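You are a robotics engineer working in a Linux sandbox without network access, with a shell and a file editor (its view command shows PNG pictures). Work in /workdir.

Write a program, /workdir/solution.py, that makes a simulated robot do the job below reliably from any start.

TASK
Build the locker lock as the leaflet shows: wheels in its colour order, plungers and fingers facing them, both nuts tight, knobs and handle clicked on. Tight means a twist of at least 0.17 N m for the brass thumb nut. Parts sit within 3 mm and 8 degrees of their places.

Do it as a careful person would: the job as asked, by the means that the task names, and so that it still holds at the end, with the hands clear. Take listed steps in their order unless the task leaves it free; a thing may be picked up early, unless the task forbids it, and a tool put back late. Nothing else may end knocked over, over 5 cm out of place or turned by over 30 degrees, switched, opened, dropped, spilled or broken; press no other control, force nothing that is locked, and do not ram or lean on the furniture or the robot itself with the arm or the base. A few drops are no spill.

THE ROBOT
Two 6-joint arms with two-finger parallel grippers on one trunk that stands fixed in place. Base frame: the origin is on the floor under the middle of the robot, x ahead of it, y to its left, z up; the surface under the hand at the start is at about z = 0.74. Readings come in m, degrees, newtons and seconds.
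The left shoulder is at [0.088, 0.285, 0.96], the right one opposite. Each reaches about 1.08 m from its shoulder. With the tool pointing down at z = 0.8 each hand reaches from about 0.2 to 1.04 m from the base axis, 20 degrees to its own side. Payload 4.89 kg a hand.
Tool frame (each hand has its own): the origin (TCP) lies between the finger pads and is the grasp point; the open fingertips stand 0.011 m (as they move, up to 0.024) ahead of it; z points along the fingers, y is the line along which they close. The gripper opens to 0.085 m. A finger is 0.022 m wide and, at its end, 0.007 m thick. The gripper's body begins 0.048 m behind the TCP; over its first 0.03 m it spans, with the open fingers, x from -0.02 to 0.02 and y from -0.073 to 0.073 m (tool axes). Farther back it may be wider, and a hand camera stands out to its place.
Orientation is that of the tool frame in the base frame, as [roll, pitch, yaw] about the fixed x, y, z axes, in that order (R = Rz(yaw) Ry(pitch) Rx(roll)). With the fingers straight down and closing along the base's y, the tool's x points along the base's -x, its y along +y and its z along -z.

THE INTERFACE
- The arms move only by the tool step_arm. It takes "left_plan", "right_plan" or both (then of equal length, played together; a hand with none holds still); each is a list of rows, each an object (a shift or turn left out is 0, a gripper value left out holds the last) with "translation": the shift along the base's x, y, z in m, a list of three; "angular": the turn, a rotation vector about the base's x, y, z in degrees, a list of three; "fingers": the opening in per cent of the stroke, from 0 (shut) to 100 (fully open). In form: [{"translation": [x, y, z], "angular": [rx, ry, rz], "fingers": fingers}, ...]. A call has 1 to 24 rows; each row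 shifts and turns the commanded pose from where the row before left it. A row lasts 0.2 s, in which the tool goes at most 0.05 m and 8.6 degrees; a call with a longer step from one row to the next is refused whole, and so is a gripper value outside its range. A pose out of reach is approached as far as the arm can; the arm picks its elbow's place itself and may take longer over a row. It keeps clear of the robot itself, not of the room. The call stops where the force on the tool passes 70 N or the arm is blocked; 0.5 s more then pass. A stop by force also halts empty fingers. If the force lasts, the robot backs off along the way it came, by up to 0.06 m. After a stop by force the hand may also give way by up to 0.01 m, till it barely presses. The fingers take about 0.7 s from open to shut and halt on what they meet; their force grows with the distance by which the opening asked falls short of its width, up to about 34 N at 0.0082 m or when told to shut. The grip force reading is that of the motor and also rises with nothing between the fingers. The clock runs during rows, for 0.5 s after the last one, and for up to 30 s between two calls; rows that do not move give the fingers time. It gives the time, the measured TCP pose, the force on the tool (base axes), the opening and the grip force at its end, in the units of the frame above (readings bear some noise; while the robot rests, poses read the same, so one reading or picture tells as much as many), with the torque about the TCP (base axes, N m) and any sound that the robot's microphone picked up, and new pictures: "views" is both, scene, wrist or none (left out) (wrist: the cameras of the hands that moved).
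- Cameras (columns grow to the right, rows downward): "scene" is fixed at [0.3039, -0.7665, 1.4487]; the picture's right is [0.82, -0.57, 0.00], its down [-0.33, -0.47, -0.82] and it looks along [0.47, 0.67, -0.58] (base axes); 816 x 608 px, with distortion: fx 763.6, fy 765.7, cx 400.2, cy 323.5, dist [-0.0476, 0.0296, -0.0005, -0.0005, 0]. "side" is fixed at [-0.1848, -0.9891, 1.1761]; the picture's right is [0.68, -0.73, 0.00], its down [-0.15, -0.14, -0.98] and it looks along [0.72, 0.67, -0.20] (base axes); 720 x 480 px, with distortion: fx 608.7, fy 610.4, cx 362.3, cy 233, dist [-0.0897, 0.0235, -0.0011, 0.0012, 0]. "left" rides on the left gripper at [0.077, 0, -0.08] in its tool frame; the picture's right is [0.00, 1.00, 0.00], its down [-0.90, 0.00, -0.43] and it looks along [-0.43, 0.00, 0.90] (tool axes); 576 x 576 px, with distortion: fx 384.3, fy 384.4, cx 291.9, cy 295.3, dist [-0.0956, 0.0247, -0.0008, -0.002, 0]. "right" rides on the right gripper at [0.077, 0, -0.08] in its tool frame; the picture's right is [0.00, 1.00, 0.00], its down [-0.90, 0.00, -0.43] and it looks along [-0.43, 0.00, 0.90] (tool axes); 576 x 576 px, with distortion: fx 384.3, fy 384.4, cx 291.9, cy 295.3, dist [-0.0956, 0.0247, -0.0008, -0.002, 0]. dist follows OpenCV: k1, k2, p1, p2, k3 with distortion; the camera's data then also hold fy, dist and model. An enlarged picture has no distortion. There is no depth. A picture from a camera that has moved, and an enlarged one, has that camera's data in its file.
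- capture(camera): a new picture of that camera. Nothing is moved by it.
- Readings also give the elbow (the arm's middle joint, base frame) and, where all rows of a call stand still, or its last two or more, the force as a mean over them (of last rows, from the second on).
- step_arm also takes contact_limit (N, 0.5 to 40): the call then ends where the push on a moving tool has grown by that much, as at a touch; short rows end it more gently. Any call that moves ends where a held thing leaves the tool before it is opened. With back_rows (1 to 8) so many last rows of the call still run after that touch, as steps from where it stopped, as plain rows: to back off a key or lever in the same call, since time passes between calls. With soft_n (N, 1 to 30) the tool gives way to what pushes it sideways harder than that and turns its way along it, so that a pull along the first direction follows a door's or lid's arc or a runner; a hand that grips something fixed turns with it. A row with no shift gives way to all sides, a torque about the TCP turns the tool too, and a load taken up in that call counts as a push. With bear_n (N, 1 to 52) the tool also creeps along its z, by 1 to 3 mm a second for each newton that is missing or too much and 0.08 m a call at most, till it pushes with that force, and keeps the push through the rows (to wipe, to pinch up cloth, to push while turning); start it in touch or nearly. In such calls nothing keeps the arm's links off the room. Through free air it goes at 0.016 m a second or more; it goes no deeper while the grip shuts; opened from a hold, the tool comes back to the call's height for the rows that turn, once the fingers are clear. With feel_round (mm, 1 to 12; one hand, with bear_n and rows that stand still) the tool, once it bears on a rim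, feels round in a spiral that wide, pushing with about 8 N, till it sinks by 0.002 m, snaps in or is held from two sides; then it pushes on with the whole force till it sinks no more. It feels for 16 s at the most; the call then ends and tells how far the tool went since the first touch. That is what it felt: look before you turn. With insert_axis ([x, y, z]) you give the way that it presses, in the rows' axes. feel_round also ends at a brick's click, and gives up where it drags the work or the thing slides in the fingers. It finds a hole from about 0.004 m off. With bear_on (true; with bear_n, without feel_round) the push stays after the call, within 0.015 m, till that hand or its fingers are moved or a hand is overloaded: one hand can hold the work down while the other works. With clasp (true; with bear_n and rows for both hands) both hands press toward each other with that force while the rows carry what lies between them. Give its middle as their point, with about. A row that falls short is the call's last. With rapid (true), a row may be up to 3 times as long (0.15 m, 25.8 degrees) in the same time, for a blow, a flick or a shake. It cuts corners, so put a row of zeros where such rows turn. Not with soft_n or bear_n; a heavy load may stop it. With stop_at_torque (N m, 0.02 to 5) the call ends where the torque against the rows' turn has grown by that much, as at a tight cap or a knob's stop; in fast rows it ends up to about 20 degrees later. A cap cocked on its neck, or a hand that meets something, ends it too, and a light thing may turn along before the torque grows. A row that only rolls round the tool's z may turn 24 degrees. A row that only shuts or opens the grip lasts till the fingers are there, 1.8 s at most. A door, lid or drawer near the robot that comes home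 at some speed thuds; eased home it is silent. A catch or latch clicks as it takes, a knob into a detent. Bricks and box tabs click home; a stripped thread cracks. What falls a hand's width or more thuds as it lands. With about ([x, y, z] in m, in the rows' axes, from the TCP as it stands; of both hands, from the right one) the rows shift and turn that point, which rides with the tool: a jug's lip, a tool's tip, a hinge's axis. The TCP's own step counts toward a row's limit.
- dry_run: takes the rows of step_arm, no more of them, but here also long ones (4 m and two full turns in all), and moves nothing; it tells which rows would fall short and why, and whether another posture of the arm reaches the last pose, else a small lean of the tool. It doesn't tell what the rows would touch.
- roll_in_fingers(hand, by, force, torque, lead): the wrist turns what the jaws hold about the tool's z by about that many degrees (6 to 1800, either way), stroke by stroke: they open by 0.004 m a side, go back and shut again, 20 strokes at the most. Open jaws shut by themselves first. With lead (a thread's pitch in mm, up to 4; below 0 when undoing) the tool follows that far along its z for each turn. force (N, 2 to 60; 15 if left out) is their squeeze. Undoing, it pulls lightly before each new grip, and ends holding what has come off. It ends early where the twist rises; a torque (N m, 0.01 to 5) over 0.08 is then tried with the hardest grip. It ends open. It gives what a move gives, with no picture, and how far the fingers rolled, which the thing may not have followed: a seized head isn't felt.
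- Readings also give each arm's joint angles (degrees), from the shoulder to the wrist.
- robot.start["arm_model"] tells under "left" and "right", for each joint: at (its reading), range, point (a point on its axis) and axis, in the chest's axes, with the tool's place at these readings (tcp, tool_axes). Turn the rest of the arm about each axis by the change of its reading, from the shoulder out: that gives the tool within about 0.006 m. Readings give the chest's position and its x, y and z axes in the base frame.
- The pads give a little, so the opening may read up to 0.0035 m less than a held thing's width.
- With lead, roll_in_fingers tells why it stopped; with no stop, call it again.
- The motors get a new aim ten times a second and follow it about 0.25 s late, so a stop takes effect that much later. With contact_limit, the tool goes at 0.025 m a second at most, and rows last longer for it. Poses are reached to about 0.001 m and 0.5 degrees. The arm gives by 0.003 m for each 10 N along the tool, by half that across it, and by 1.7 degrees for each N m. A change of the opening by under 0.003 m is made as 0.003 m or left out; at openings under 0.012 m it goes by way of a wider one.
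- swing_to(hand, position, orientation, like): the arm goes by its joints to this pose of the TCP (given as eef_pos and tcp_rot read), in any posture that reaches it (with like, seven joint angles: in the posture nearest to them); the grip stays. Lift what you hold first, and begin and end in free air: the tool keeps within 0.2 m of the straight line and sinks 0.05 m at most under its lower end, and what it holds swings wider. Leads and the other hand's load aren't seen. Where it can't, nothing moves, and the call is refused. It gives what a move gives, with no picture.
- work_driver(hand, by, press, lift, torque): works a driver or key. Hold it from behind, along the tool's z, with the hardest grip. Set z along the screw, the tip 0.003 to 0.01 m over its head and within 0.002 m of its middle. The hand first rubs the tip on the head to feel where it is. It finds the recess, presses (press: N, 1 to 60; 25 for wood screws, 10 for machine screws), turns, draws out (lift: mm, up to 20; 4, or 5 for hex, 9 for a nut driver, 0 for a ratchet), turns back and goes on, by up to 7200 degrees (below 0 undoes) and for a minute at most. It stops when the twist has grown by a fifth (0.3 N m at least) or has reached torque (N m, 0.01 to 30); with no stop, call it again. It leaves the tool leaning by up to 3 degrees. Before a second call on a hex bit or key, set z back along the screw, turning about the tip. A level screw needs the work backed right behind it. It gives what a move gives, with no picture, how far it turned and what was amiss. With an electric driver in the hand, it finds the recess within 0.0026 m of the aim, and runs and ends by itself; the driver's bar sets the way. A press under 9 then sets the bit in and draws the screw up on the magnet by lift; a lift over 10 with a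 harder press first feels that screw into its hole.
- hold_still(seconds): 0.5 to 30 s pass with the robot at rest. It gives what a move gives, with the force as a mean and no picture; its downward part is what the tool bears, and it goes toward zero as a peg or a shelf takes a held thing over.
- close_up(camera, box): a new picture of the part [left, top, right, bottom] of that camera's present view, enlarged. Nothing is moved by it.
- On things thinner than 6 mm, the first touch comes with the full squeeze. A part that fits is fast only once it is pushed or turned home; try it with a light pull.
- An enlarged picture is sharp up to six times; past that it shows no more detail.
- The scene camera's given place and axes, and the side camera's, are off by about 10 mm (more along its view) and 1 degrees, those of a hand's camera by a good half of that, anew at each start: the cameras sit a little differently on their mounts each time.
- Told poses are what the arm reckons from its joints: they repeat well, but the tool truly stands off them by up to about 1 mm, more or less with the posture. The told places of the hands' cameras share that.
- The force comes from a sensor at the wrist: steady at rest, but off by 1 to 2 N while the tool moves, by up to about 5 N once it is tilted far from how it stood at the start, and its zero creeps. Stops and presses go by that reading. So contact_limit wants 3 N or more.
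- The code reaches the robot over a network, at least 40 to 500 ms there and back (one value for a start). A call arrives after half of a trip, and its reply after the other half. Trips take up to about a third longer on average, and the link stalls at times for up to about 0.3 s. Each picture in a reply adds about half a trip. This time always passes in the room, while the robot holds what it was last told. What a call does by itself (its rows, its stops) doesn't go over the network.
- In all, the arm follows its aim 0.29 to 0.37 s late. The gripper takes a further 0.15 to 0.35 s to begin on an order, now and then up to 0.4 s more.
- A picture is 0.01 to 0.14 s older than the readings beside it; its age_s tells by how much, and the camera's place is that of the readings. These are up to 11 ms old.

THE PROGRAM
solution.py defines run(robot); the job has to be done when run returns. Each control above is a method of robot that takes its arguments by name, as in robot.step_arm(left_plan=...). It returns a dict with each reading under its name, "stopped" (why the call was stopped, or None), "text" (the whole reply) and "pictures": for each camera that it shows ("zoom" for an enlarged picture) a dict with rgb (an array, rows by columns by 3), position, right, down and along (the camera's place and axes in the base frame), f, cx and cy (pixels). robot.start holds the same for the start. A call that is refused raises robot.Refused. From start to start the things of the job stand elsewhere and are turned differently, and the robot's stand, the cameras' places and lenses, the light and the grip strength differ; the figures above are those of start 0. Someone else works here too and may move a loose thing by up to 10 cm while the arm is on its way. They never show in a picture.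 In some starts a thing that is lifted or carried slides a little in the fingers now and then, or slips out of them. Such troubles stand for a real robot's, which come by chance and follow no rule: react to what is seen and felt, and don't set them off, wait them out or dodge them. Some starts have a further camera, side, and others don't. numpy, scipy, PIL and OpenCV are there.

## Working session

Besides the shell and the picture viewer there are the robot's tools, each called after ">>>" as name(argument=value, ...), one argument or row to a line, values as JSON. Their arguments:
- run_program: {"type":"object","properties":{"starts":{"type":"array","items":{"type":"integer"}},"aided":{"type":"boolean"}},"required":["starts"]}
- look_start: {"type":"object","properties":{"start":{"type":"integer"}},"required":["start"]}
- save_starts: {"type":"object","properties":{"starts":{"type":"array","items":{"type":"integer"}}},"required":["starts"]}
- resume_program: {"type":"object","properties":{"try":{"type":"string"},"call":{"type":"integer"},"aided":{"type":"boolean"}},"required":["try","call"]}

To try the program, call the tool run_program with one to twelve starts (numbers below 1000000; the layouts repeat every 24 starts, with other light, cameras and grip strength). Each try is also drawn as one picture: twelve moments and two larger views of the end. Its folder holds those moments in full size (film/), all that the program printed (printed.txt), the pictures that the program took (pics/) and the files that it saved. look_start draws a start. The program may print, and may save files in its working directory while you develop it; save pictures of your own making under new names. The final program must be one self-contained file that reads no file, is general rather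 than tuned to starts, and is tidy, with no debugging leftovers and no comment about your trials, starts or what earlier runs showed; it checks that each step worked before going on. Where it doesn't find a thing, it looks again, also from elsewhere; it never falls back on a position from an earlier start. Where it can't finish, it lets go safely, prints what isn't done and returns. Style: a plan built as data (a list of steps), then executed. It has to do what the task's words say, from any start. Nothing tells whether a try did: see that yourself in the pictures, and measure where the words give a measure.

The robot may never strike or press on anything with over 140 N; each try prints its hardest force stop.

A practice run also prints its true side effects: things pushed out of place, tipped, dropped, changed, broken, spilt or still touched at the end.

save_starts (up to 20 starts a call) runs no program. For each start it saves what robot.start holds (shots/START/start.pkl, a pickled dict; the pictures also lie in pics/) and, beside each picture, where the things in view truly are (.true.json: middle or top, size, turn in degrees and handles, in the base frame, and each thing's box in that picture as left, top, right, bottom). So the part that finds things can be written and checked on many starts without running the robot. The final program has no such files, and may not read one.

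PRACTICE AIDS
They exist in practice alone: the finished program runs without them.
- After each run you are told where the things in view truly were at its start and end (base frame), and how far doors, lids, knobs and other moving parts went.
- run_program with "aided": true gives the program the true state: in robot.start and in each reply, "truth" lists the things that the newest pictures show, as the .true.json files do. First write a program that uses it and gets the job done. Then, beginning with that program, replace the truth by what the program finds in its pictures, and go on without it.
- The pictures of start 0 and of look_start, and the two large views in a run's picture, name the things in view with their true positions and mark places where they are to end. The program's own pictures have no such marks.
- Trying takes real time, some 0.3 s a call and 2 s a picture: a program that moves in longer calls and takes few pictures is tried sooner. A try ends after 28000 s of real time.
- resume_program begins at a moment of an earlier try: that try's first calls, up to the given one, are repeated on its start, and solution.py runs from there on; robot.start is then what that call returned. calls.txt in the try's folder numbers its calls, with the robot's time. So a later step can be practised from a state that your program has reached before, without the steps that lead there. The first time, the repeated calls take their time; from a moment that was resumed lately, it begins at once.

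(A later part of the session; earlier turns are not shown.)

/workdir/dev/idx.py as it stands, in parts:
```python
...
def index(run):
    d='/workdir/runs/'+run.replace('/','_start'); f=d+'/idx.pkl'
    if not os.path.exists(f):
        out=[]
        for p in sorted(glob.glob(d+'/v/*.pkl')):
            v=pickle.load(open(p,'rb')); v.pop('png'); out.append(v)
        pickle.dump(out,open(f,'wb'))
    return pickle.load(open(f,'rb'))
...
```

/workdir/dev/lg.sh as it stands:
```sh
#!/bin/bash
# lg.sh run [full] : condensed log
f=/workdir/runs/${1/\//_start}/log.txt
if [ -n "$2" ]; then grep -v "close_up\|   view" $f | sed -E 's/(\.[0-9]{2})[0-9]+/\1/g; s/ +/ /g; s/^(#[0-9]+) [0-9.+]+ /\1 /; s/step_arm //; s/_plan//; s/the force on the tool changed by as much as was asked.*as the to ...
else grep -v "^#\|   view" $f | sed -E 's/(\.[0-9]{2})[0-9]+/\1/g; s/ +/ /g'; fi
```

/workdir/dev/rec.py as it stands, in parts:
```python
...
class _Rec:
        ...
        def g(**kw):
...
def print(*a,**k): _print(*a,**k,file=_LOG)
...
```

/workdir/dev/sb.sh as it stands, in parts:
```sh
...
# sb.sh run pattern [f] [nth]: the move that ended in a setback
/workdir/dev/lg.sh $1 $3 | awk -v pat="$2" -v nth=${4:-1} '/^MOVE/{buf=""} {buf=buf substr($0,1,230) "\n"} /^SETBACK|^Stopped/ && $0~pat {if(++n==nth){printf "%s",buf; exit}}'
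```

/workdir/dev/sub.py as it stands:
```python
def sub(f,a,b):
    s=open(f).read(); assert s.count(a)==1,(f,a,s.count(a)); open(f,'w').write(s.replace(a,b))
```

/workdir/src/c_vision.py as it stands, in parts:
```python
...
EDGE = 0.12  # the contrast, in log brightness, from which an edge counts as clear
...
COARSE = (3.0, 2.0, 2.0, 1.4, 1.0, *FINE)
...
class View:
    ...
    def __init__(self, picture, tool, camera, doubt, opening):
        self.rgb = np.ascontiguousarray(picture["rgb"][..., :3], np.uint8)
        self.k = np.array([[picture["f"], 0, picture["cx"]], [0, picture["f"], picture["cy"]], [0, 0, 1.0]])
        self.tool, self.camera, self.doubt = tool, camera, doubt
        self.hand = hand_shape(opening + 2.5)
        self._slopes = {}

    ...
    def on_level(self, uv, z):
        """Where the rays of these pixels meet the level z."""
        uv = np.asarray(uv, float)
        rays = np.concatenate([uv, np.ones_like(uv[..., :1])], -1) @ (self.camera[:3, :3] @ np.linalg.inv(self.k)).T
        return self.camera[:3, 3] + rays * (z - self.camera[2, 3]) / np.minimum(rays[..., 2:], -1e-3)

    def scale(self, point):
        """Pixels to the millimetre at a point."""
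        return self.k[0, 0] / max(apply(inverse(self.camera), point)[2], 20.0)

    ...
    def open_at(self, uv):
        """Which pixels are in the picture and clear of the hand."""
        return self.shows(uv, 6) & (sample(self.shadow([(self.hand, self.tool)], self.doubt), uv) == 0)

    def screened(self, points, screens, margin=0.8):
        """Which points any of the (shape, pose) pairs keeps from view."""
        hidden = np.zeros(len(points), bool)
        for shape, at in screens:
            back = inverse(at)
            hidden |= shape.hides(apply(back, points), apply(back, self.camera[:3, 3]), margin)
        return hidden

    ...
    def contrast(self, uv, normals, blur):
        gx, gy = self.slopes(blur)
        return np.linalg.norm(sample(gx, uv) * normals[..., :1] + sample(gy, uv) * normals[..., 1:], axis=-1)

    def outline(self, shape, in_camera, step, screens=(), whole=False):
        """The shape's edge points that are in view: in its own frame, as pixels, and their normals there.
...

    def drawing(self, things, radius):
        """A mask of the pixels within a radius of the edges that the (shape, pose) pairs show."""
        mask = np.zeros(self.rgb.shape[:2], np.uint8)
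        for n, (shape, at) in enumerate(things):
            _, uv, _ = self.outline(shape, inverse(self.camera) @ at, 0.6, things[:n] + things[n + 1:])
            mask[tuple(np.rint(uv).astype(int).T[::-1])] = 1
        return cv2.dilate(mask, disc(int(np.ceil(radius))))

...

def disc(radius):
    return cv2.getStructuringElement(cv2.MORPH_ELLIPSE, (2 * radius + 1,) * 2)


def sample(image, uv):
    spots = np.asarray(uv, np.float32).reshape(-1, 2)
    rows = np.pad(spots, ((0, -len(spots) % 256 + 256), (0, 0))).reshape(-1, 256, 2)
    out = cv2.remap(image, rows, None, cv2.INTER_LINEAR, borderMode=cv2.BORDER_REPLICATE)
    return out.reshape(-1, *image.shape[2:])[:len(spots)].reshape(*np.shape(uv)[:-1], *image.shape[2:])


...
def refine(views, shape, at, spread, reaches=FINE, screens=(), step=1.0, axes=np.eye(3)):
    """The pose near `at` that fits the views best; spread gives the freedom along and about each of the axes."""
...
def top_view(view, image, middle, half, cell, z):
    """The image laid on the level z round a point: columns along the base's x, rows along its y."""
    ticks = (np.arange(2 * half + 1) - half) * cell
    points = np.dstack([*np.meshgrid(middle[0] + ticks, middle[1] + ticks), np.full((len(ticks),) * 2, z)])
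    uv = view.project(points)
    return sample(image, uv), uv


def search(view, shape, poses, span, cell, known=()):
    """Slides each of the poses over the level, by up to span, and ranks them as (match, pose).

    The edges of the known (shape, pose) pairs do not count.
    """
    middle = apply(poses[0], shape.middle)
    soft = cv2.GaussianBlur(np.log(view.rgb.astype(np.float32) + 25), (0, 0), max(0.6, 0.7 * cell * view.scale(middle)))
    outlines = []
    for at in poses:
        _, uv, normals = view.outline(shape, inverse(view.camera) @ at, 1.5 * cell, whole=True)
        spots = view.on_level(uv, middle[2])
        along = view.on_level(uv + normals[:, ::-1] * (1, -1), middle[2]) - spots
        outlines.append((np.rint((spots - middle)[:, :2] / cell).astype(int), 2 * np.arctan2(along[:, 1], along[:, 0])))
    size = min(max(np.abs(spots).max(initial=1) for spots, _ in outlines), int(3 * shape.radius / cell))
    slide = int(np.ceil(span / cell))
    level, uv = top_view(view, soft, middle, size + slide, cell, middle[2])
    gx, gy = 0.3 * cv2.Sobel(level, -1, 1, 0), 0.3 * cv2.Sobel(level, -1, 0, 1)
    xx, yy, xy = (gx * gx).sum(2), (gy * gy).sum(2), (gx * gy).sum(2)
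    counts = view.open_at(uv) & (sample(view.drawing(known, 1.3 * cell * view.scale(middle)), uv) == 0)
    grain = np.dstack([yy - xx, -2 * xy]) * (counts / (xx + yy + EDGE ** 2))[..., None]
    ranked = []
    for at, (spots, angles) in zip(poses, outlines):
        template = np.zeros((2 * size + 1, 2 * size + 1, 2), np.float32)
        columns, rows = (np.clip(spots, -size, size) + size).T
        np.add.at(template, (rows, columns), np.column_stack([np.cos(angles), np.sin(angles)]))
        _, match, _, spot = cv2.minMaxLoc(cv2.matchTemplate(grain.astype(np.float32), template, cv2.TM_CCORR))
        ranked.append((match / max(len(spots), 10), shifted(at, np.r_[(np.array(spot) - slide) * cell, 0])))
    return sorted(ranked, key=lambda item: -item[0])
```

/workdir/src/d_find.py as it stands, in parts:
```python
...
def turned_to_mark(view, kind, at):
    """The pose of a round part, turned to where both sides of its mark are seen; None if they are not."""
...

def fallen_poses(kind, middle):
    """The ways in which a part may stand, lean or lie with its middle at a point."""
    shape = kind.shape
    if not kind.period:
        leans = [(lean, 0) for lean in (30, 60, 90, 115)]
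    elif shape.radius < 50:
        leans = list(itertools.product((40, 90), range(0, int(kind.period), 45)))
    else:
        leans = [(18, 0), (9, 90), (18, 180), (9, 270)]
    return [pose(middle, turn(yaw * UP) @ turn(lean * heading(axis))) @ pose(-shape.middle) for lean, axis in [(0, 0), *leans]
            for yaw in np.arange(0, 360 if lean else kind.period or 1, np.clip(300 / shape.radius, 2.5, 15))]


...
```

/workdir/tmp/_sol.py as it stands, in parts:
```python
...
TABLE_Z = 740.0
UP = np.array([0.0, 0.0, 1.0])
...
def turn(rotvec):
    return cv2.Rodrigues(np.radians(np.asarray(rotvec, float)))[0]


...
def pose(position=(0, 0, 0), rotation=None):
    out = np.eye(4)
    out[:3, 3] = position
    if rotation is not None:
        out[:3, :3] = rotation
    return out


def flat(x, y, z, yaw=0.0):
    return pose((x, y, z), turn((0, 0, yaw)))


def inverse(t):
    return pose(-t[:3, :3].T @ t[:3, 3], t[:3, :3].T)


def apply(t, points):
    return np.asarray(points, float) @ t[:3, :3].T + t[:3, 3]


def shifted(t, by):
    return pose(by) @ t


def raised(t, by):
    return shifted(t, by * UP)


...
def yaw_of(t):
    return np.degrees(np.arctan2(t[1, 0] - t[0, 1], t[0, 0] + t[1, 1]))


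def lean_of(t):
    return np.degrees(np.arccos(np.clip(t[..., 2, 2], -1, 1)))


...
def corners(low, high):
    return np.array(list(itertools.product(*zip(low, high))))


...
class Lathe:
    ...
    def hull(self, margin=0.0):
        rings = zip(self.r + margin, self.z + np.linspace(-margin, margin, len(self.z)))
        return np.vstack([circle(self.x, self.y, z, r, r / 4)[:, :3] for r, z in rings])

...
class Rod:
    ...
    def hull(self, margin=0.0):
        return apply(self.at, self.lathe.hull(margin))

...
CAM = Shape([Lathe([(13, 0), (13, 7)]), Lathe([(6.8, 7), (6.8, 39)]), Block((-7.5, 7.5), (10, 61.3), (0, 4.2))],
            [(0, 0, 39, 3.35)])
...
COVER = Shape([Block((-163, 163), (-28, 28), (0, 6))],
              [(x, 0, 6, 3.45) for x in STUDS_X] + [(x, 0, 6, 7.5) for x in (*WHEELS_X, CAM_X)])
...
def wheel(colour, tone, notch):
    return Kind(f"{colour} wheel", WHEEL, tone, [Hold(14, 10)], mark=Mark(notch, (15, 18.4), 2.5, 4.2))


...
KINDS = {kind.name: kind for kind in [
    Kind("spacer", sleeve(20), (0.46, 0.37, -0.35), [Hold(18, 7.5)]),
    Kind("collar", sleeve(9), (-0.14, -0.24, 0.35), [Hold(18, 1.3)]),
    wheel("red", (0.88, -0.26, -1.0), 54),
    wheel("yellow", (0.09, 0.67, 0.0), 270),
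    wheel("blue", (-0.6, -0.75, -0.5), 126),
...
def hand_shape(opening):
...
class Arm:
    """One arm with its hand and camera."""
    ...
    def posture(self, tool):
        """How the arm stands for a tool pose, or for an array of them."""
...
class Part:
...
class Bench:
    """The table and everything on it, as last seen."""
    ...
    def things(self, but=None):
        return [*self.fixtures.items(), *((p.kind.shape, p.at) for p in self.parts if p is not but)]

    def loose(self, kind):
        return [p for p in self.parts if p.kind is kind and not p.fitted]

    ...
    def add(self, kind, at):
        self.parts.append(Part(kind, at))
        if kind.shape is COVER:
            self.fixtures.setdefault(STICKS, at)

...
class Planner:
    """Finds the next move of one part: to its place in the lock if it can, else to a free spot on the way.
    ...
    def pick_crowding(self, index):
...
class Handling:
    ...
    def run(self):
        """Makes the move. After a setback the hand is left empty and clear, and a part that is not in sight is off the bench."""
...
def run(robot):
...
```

View /workdir/tmp/m1.png

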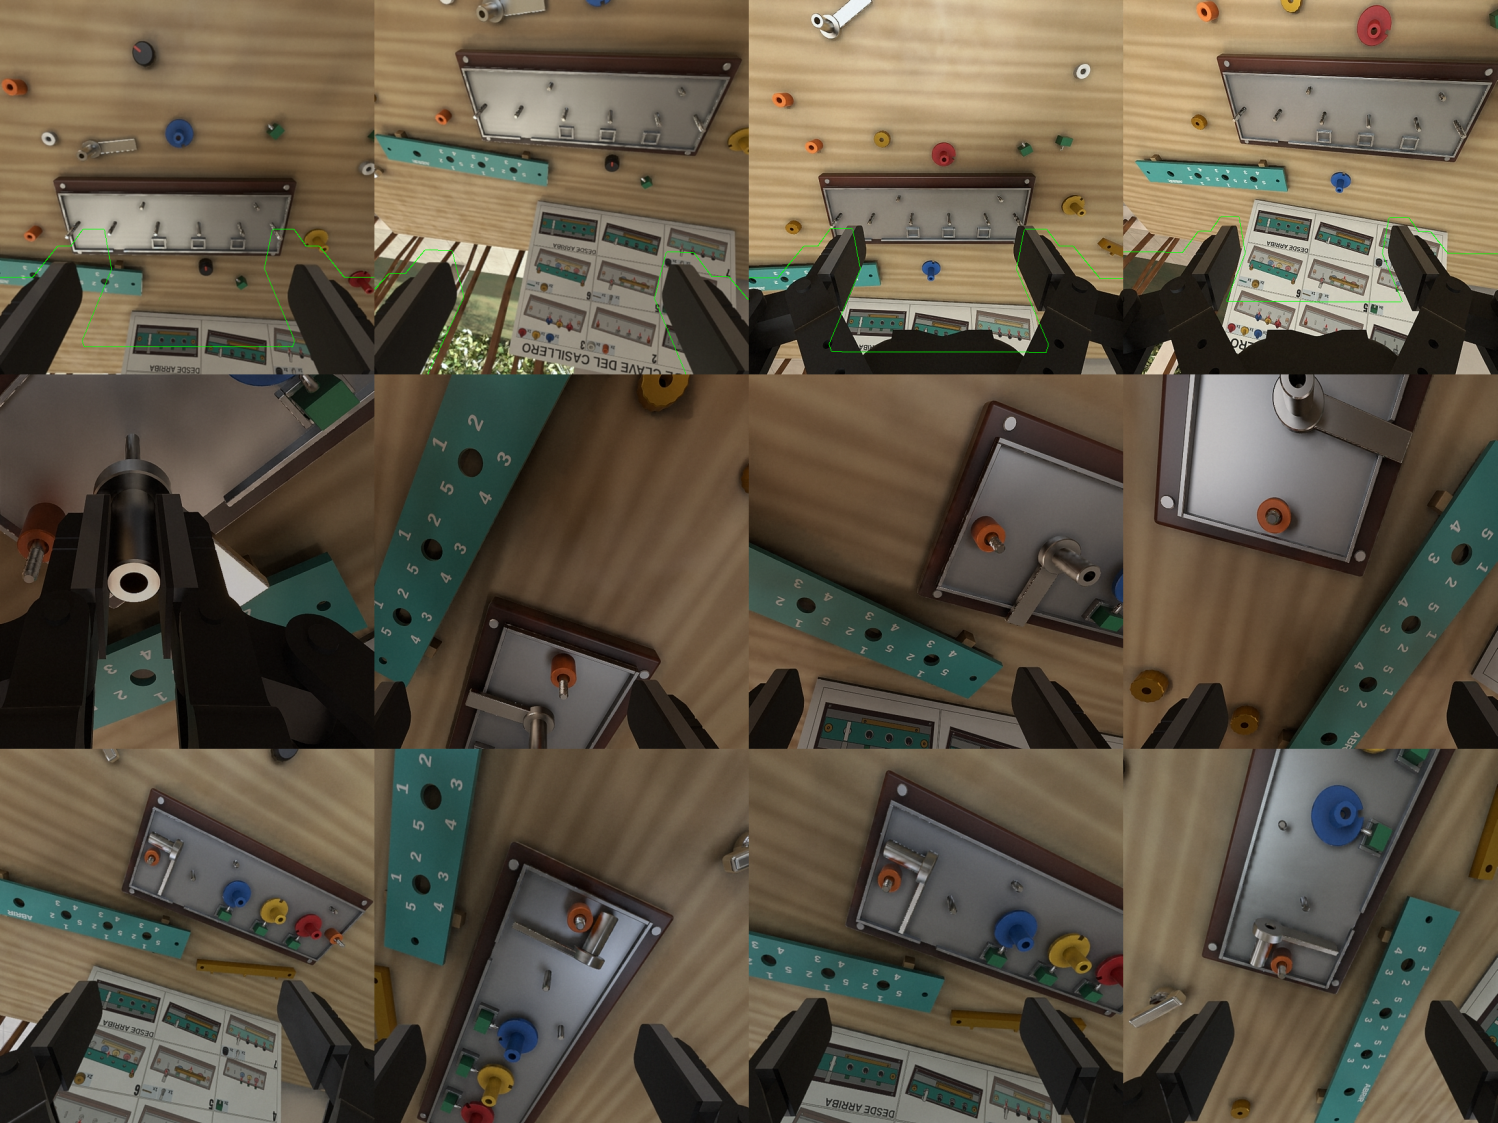

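```bash
cd /workdir && export OMP_NUM_THREADS=1
for s in 1 2 4 6 7 10 11; do dev/lg.sh 015/$s | awk '/^MOVE/{p=($2=="cover"||$2=="nut"); if(p) printf "\n%s %s:",$2,$3} p&&($1=="lowered"||$1=="felt"){gsub(/[][]/,""); printf " %s%s",substr($1,1,1),$4} p&&$1=="screwed"{printf " S(%s %s %s)",$2,$3,$4}'; done; echo; for s in 0 1 2 4 5 6 7 9 10 11; do echo -n "$s: "; dev/lg.sh 015/$s | grep "^ mark" | grep -v False | tr '\n' ' '; echo; done
cat > dev/st.py <<'E'
import sys; sys.path.insert(0,'/workdir/dev')
from common import *
def state(run,n):
    d=pickle.load(open('/workdir/runs/%s/s%s.pkl'%(run.replace('/','_start'),n),'rb')); arms=[]
    for name,a in zip(('left','right'),d['arms']):
        arm=Arm.__new__(Arm); arm.name,arm.side=name,1 if name=='left' else -1; arm.__dict__.update(a); arms.append(arm)
    b=Bench(); b.base,b.table=d['base'],d['table']; b.fixtures={getattr(S,k):v for k,v in d['fix'].items()}
    b.parts=[Part(KINDS[n],at,f) for n,at,f in d['parts']]
    return b,arms
E
cat > tmp/t1.py <<'E'
import sys; sys.path.insert(0,'dev')
from st import *
b,arms=state('015/9',13)
for p in b.parts:
    if not p.fitted: print(p.kind.name,p.at[:3,3],round(yaw_of(p.at)))
print({k:v[:3,3] for k,v in zip('abc',b.fixtures.values())})
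c=b.loose(KINDS['cover'])[0]; P=Planner(b,arms,c)
for a in arms:
    ok=np.flatnonzero(P.pick_costs[a]<np.inf); print(a.name,len(ok),sum(P.pick_crowding(i)<np.inf for i in ok))
    print(a.posture(c.at@np.array([g.come for g in P.grasps])).slack.max())
E
python3 tmp/t1.py
```

```text
cover right: l6.14
nut left: l6.44 S(False 3.0 6.33) S(False 0.5 3.43) S(True 0.0 3.13)
nut right: l6.4 S(False 3.5 4.29) S(False 1.0 2.29) S(True 1.0 2.20)
cover right: l6.75
nut right: l-0.08
nut left: l6.08 S(False 4.0 4.57) S(False 1.5 2.57) S(True 0.0 1.85)
nut right: l-0.43
nut right: l5.82 S(False 3.5 3.52) S(False 1.0 1.71) S(True 0.0 1.71)
cover right: l0.16
nut right: l0.23
nut left: l6.38 S(False 4.0 4.48) S(False 1.5 3.08) S(True 0.0 2.28)
nut right: l0.69
nut right: l6.35 S(False 4.5 5.86) S(False 2.0 4.35) S(True 0.0 3.95)
cover right: l16.48 l11.68 l10.42 l5.77
nut left: l6.21 S(False 4.0 3.71) S(False 1.5 1.01) S(True 0.0 0.41)
nut right: l7.69 S(False 6.0 7.29) S(False 3.0 5.09) S(True 0.0 4.69)
cover right: l5.68
nut left: l6.17 S(False 4.0 3.36) S(False 1.0 1.06) S(True 0.0 0.87)
nut right:
nut right: l6.13 S(False 3.5 4.33) S(False 1.0 2.72) S(True 0.5 1.83)
cover right: l5.38
nut right: l0.24
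nut left: l5.97 S(False 3.5 2.97) S(False 1.0 1.27) S(True 0.0 0.97)
nut right: l5.99 S(False 3.0 3.08) S(False 0.5 0.38) S(True 0.0 0.09)
cover right: l5.82
nut left:
nut left: l6.08 S(False 3.5 2.97) S(False 1.5 0.27) S(True 1.0 -0.61)
nut right: l6.29 S(False 4.0 3.38) S(False 1.5 1.68) S(True 0.5 1.48)
0:  mark 0.0  mark 0.99  mark 0.0 
1:  mark -0.99  mark 1.0  mark 3.00 
2:  mark 0.0 
4:  mark 0.0  mark 0.99  mark 2.0 
5:  mark 0.0  mark 3.00 
6:  mark 0.99  mark -3.00  mark 2.0 
7:  mark 0.0 
9:  mark -0.99 
10:  mark 0.0  mark 0.0 
11:  mark -0.99 
nut [689.   -54.53 740.  ] 0
knob [742.99 -57.75 740.  ] -64
knob [739.   140.58 740.  ] -138
cover [ 998.8  -169.62  754.  ] -84
handle [ 875.53 -182.9   740.  ] 93
nut [ 777.07 -299.09  740.  ] 0
knob [ 835.01 -301.76  740.  ] 83
{'a': array([850.7 ,  29.67, 740.  ]), 'b': array([1086.64,   25.66,  740.  ]), 'c': array([ 998.8 , -169.62,  754.  ])}
left 0 0
-56.582227941974224
right 0 0
2.0322611936886688
```

```bash
cd /workdir && cp -r src tmp/src_015 && python3 - <<'E'
import sys; sys.path.insert(0,'dev')
from sub import sub
f='src/c_vision.py'
sub(f,"self.hand = hand_shape(opening + 2.5)","self.hand = hand_shape(opening)\n        self.accounted = np.zeros(self.rgb.shape[:2], np.uint8)")
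s=open(f).read()
a=s.index('    def drawing(self'); b=s.index('def disc(radius)')
s=s[:a]+'''    def account_for(self, things, radius):
        """Marks the pixels within a radius of the edges of these (shape, pose) pairs as telling nothing new."""
        for n, (shape, at) in enumerate(things):
            _, uv, _ = self.outline(shape, inverse(self.camera) @ at, 0.5, things[:n] + things[n + 1:])
            self.accounted[tuple(np.rint(uv).astype(int).T[::-1])] = 1
        self.accounted = cv2.dilate(self.accounted, disc(int(np.ceil(radius))))

    def clarity(self, uv, normals, scale):
        """From 0 to 1, how plainly the picture has an edge at each outline point."""
        spots = uv[:, None] + np.linspace(-1, 1, 5)[:, None] * max(1.0, 0.25 * scale) * normals[:, None]
        across = self.contrast(spots, normals[:, None], 1.0)
        along = self.contrast(spots, normals[:, None, ::-1] * (1, -1), 1.0)
        return np.clip(((across - 1.5 * along).max(1) - 0.04) / EDGE, 0, 1)

    def support(self, shape, at, screens=()):
        """The share of the shape's outline, from 0 to 1, under which the picture has an edge."""
        _, uv, normals = self.outline(shape, inverse(self.camera) @ at, 1.0, screens)
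        return float(self.clarity(uv, normals, self.scale(apply(at, shape.middle))).mean()) if len(uv) >= 12 else 0.0

    def evidence(self, shape, at, screens):
        """Like support, but what is hidden or accounted for counts as little better than chance."""
        points, uv, normals = self.outline(shape, inverse(self.camera) @ at, 1.0, whole=True)
        clear = self.clarity(uv, normals, 2 * self.scale(apply(at, shape.middle)))
        clear[sample(self.accounted, uv) > 0] *= 0.4
        return float(np.where(self.open_at(uv) & ~self.screened(apply(at, points), screens), clear, 0.3).mean())


'''+s[b:]
a=s.index('def search(view')
s=s[:a]+'''def matches(view, shape, poses, span, cell):
    """For each of the poses, a map of how well it matches when it is slid over the level by up to span."""
    middle = apply(poses[0], shape.middle)
    soft = cv2.GaussianBlur(np.log(view.rgb.astype(np.float32) + 25), (0, 0), max(0.6, 0.7 * cell * view.scale(middle)))
    outlines = []
    for at in poses:
        _, uv, normals = view.outline(shape, inverse(view.camera) @ at, 1.5 * cell, whole=True)
        spots = view.on_level(uv, middle[2])
        along = view.on_level(uv + normals[:, ::-1] * (1, -1), middle[2]) - spots
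        outlines.append((np.rint((spots - middle)[:, :2] / cell).astype(int), 2 * np.arctan2(along[:, 1], along[:, 0])))
    size = min(max(np.abs(spots).max(initial=1) for spots, _ in outlines), int(3 * shape.radius / cell))
    level, uv = top_view(view, soft, middle, size + int(np.ceil(span / cell)), cell, middle[2])
    gx, gy = 0.3 * cv2.Sobel(level, -1, 1, 0), 0.3 * cv2.Sobel(level, -1, 0, 1)
    xx, yy, xy = (gx * gx).sum(2), (gy * gy).sum(2), (gx * gy).sum(2)
    counts = view.open_at(uv) & (sample(view.accounted, uv) == 0)
    grain = (np.dstack([yy - xx, -2 * xy]) * (counts / (xx + yy + EDGE ** 2))[..., None]).astype(np.float32)
    for spots, angles in outlines:
        template = np.zeros((2 * size + 1, 2 * size + 1, 2), np.float32)
        columns, rows = (np.clip(spots, -size, size) + size).T
        np.add.at(template, (rows, columns), np.column_stack([np.cos(angles), np.sin(angles)]))
        yield cv2.matchTemplate(grain, template, cv2.TM_CCORR) / max(len(spots), 10)


def peak(match, cell):
    """The height of a map's peak, and its shift from the map's middle."""
    _, height, _, spot = cv2.minMaxLoc(match)
    return height, np.r_[(np.array(spot) - len(match) // 2) * cell, 0]


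def search(view, shape, poses, span, cell):
    """Slides each of the poses over the level to where it matches best, and ranks them as (match, pose)."""
    peaks = [peak(match, cell) for match in matches(view, shape, poses, span, cell)]
    return sorted([(match, shifted(at, shift)) for at, (match, shift) in zip(poses, peaks)], key=lambda item: -item[0])
'''
open(f,'w').write(s)

f='src/d_find.py'
s=open(f).read()
a=s.index('def fallen_poses')
s=s[:a]+'''def attitudes(kind, step):
    """Two lists of rotations, a step apart about the plumb line: those of a part that stands, and all the others."""
    if not kind.period:
        leans = [(roll, 0) for roll in range(15, 91 if kind.reversible else 181, 15)]
    elif kind.shape.radius < 50:
        leans = [(roll, tilt) for tilt in np.arange(-90, 91, 22.5)
                 for roll in np.arange(0, 360, 22.5 if abs(tilt) < 40 else 45 if abs(tilt) < 90 else 360)]
    else:
        rolls = (0, 30, -30, 180) if kind.shape is COVER else range(0, 360, 45)
        leans = list(itertools.product(rolls, range(-20, 21, 10)))
    return ([turn(yaw * UP) for yaw in np.arange(0, kind.period or 1, step)],
            [turn(yaw * UP) @ turn((0, tilt, 0)) @ turn((roll, 0, 0)) for roll, tilt in leans for yaw in np.arange(0, 360, step)])


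def gap_between(kind, a, b):
    """How far, at the most, a part moves from one pose to the other; the spin of a round part does not count."""
    ends = corners(kind.shape.low, kind.shape.high) * (1 if kind.period else UP)
    return np.linalg.norm(apply(a, ends) - apply(b, ends), axis=1).max()


def guesses(views, shape, rotations, middle, span, cell):
    """The poses near a point, one for each rotation, that match all the views together; the best first."""
    poses, rises = [pose(middle, r) @ pose(-shape.middle) for r in rotations], np.arange(-30, 41, 2 + 2 * cell)
    ranked = []
    for at, *maps in zip(poses, *(matches(view, shape, poses, span, cell) for view in views)):
        peaks = []
        for rise in rises:
            total = 0
            for view, match in zip(views, maps):
                eye = view.camera[:3, 3] - middle
                k = 1 - rise / eye[2]
                total += cv2.warpAffine(match, np.c_[k * np.eye(2), (1 - k) * (eye[:2] / cell + len(match) // 2)], match.shape)
            match, shift = peak(total, cell)
            peaks.append((match, shift + rise * UP))
        match, shift = max(peaks, key=lambda item: item[0])
        ranked.append((match, shifted(at, shift)))
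    return [at for _, at in sorted(ranked, key=lambda item: -item[0])]


def locate(views, kind, middle, span, known):
    """The pose of a part that lies anyhow within span of a point, among known things; None if the views show none."""
    shape, found = kind.shape, [(0.5, None)]
    cell = float(np.clip(shape.radius / 16, 0.9, 3))
    for view in views:
        view.account_for(known, max(1.3, 0.8 * cell) * view.scale(middle))

    def try_out(at):
        at = refine(views, shape, at, (9, 9, 9, 15, 15, 15), (2 * cell, *COARSE), known, 1.5)
        if apply(at, shape.hull())[:, 2].min() > TABLE_Z - 3:
            found.append((np.mean([view.evidence(shape, at, known) for view in views]), at))
            print("     try", round(found[-1][0], 2), apply(at, shape.middle), round(lean_of(at)), round(yaw_of(at)))  #D
            found.sort(key=lambda item: -item[0])

    for rotations, count in zip(attitudes(kind, np.degrees(3.5 * cell / shape.radius)), (4, 14)):
        tried = []
        for at in guesses(views, shape, rotations, middle, span, cell):
            if len(tried) < count and all(gap_between(kind, at, other) > 4 * cell for other in tried):
                tried.append(at)
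                try_out(at)
        best, body = found[0][1], (shape.solids[0].low + shape.solids[0].high) / 2
        for axis in () if best is None else np.eye(3):
            try_out(best @ pose(body, turn(180 * axis)) @ pose(-body))
        if found[0][0] > 0.8:
            break
    at = found[0][1]
    return None if at is None else settled(views, kind, at)


def settled(views, kind, at):
    """Rids a found pose of a lean too slight to be real, and turns a round part to its mark."""
    if kind.reversible and lean_of(at) > 90:
        at = at @ pose(kind.shape.high[2] * UP, turn((180, 0, 0)))
    upright = flat(*apply(at, kind.shape.middle), yaw_of(at)) @ pose(-kind.shape.middle)
    if gap_between(kind, at, upright) < (1.6 if kind.period else 0.6) or lean_of(at) * kind.shape.radius < 130:
        at = raised(upright, (TABLE_Z - upright[2, 3]) * (upright[2, 3] < TABLE_Z + 3))
    marked = (turned_to_mark(view, kind, at) for view in views if kind.mark)
    return next((turned for turned in marked if turned is not None), at)
'''
open(f,'w').write(s)
E
cat > tmp/t1.py <<'E'
import sys,time; sys.path.insert(0,'dev')
from st import *
for run,ns,spot in (('015/5',(106,107,108),(850.4,-89.6,775)),('015/0',(113,114,115),(876,-120,775))):
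    b,arms=state(run,11); b.parts=[p for p in b.parts if p.kind.name!='cam']
    t=time.time(); V=[rv(run,n) for n in ns]
    at=locate(V,KINDS['cam'],np.array(spot),80,b.things()); print(time.time()-t, None if at is None else apply(at,CAM.middle))
E
OMP_NUM_THREADS=1 python3 tmp/t1.py
```

```text
Traceback (most recent call last):
  File "/workdir/tmp/t1.py", line 6, in <module>
    at=locate(V,KINDS['cam'],np.array(spot),80,b.things()); print(time.time()-t, None if at is None else apply(at,CAM.middle))
  File "/workdir/tmp/_sol.py", line 741, in locate
    view.account_for(known, max(1.3, 0.8 * cell) * view.scale(middle))
    ~~~~~~~~~~~~~~~~^^^^^^^^^^^^^^^^^^^^^^^^^^^^^^^^^^^^^^^^^^^^^^^^^^
  File "/workdir/tmp/_sol.py", line 496, in account_for
    self.accounted[tuple(np.rint(uv).astype(int).T[::-1])] = 1
    ^^^^^^^^^^^^^^
AttributeError: 'View' object has no attribute 'accounted'
```

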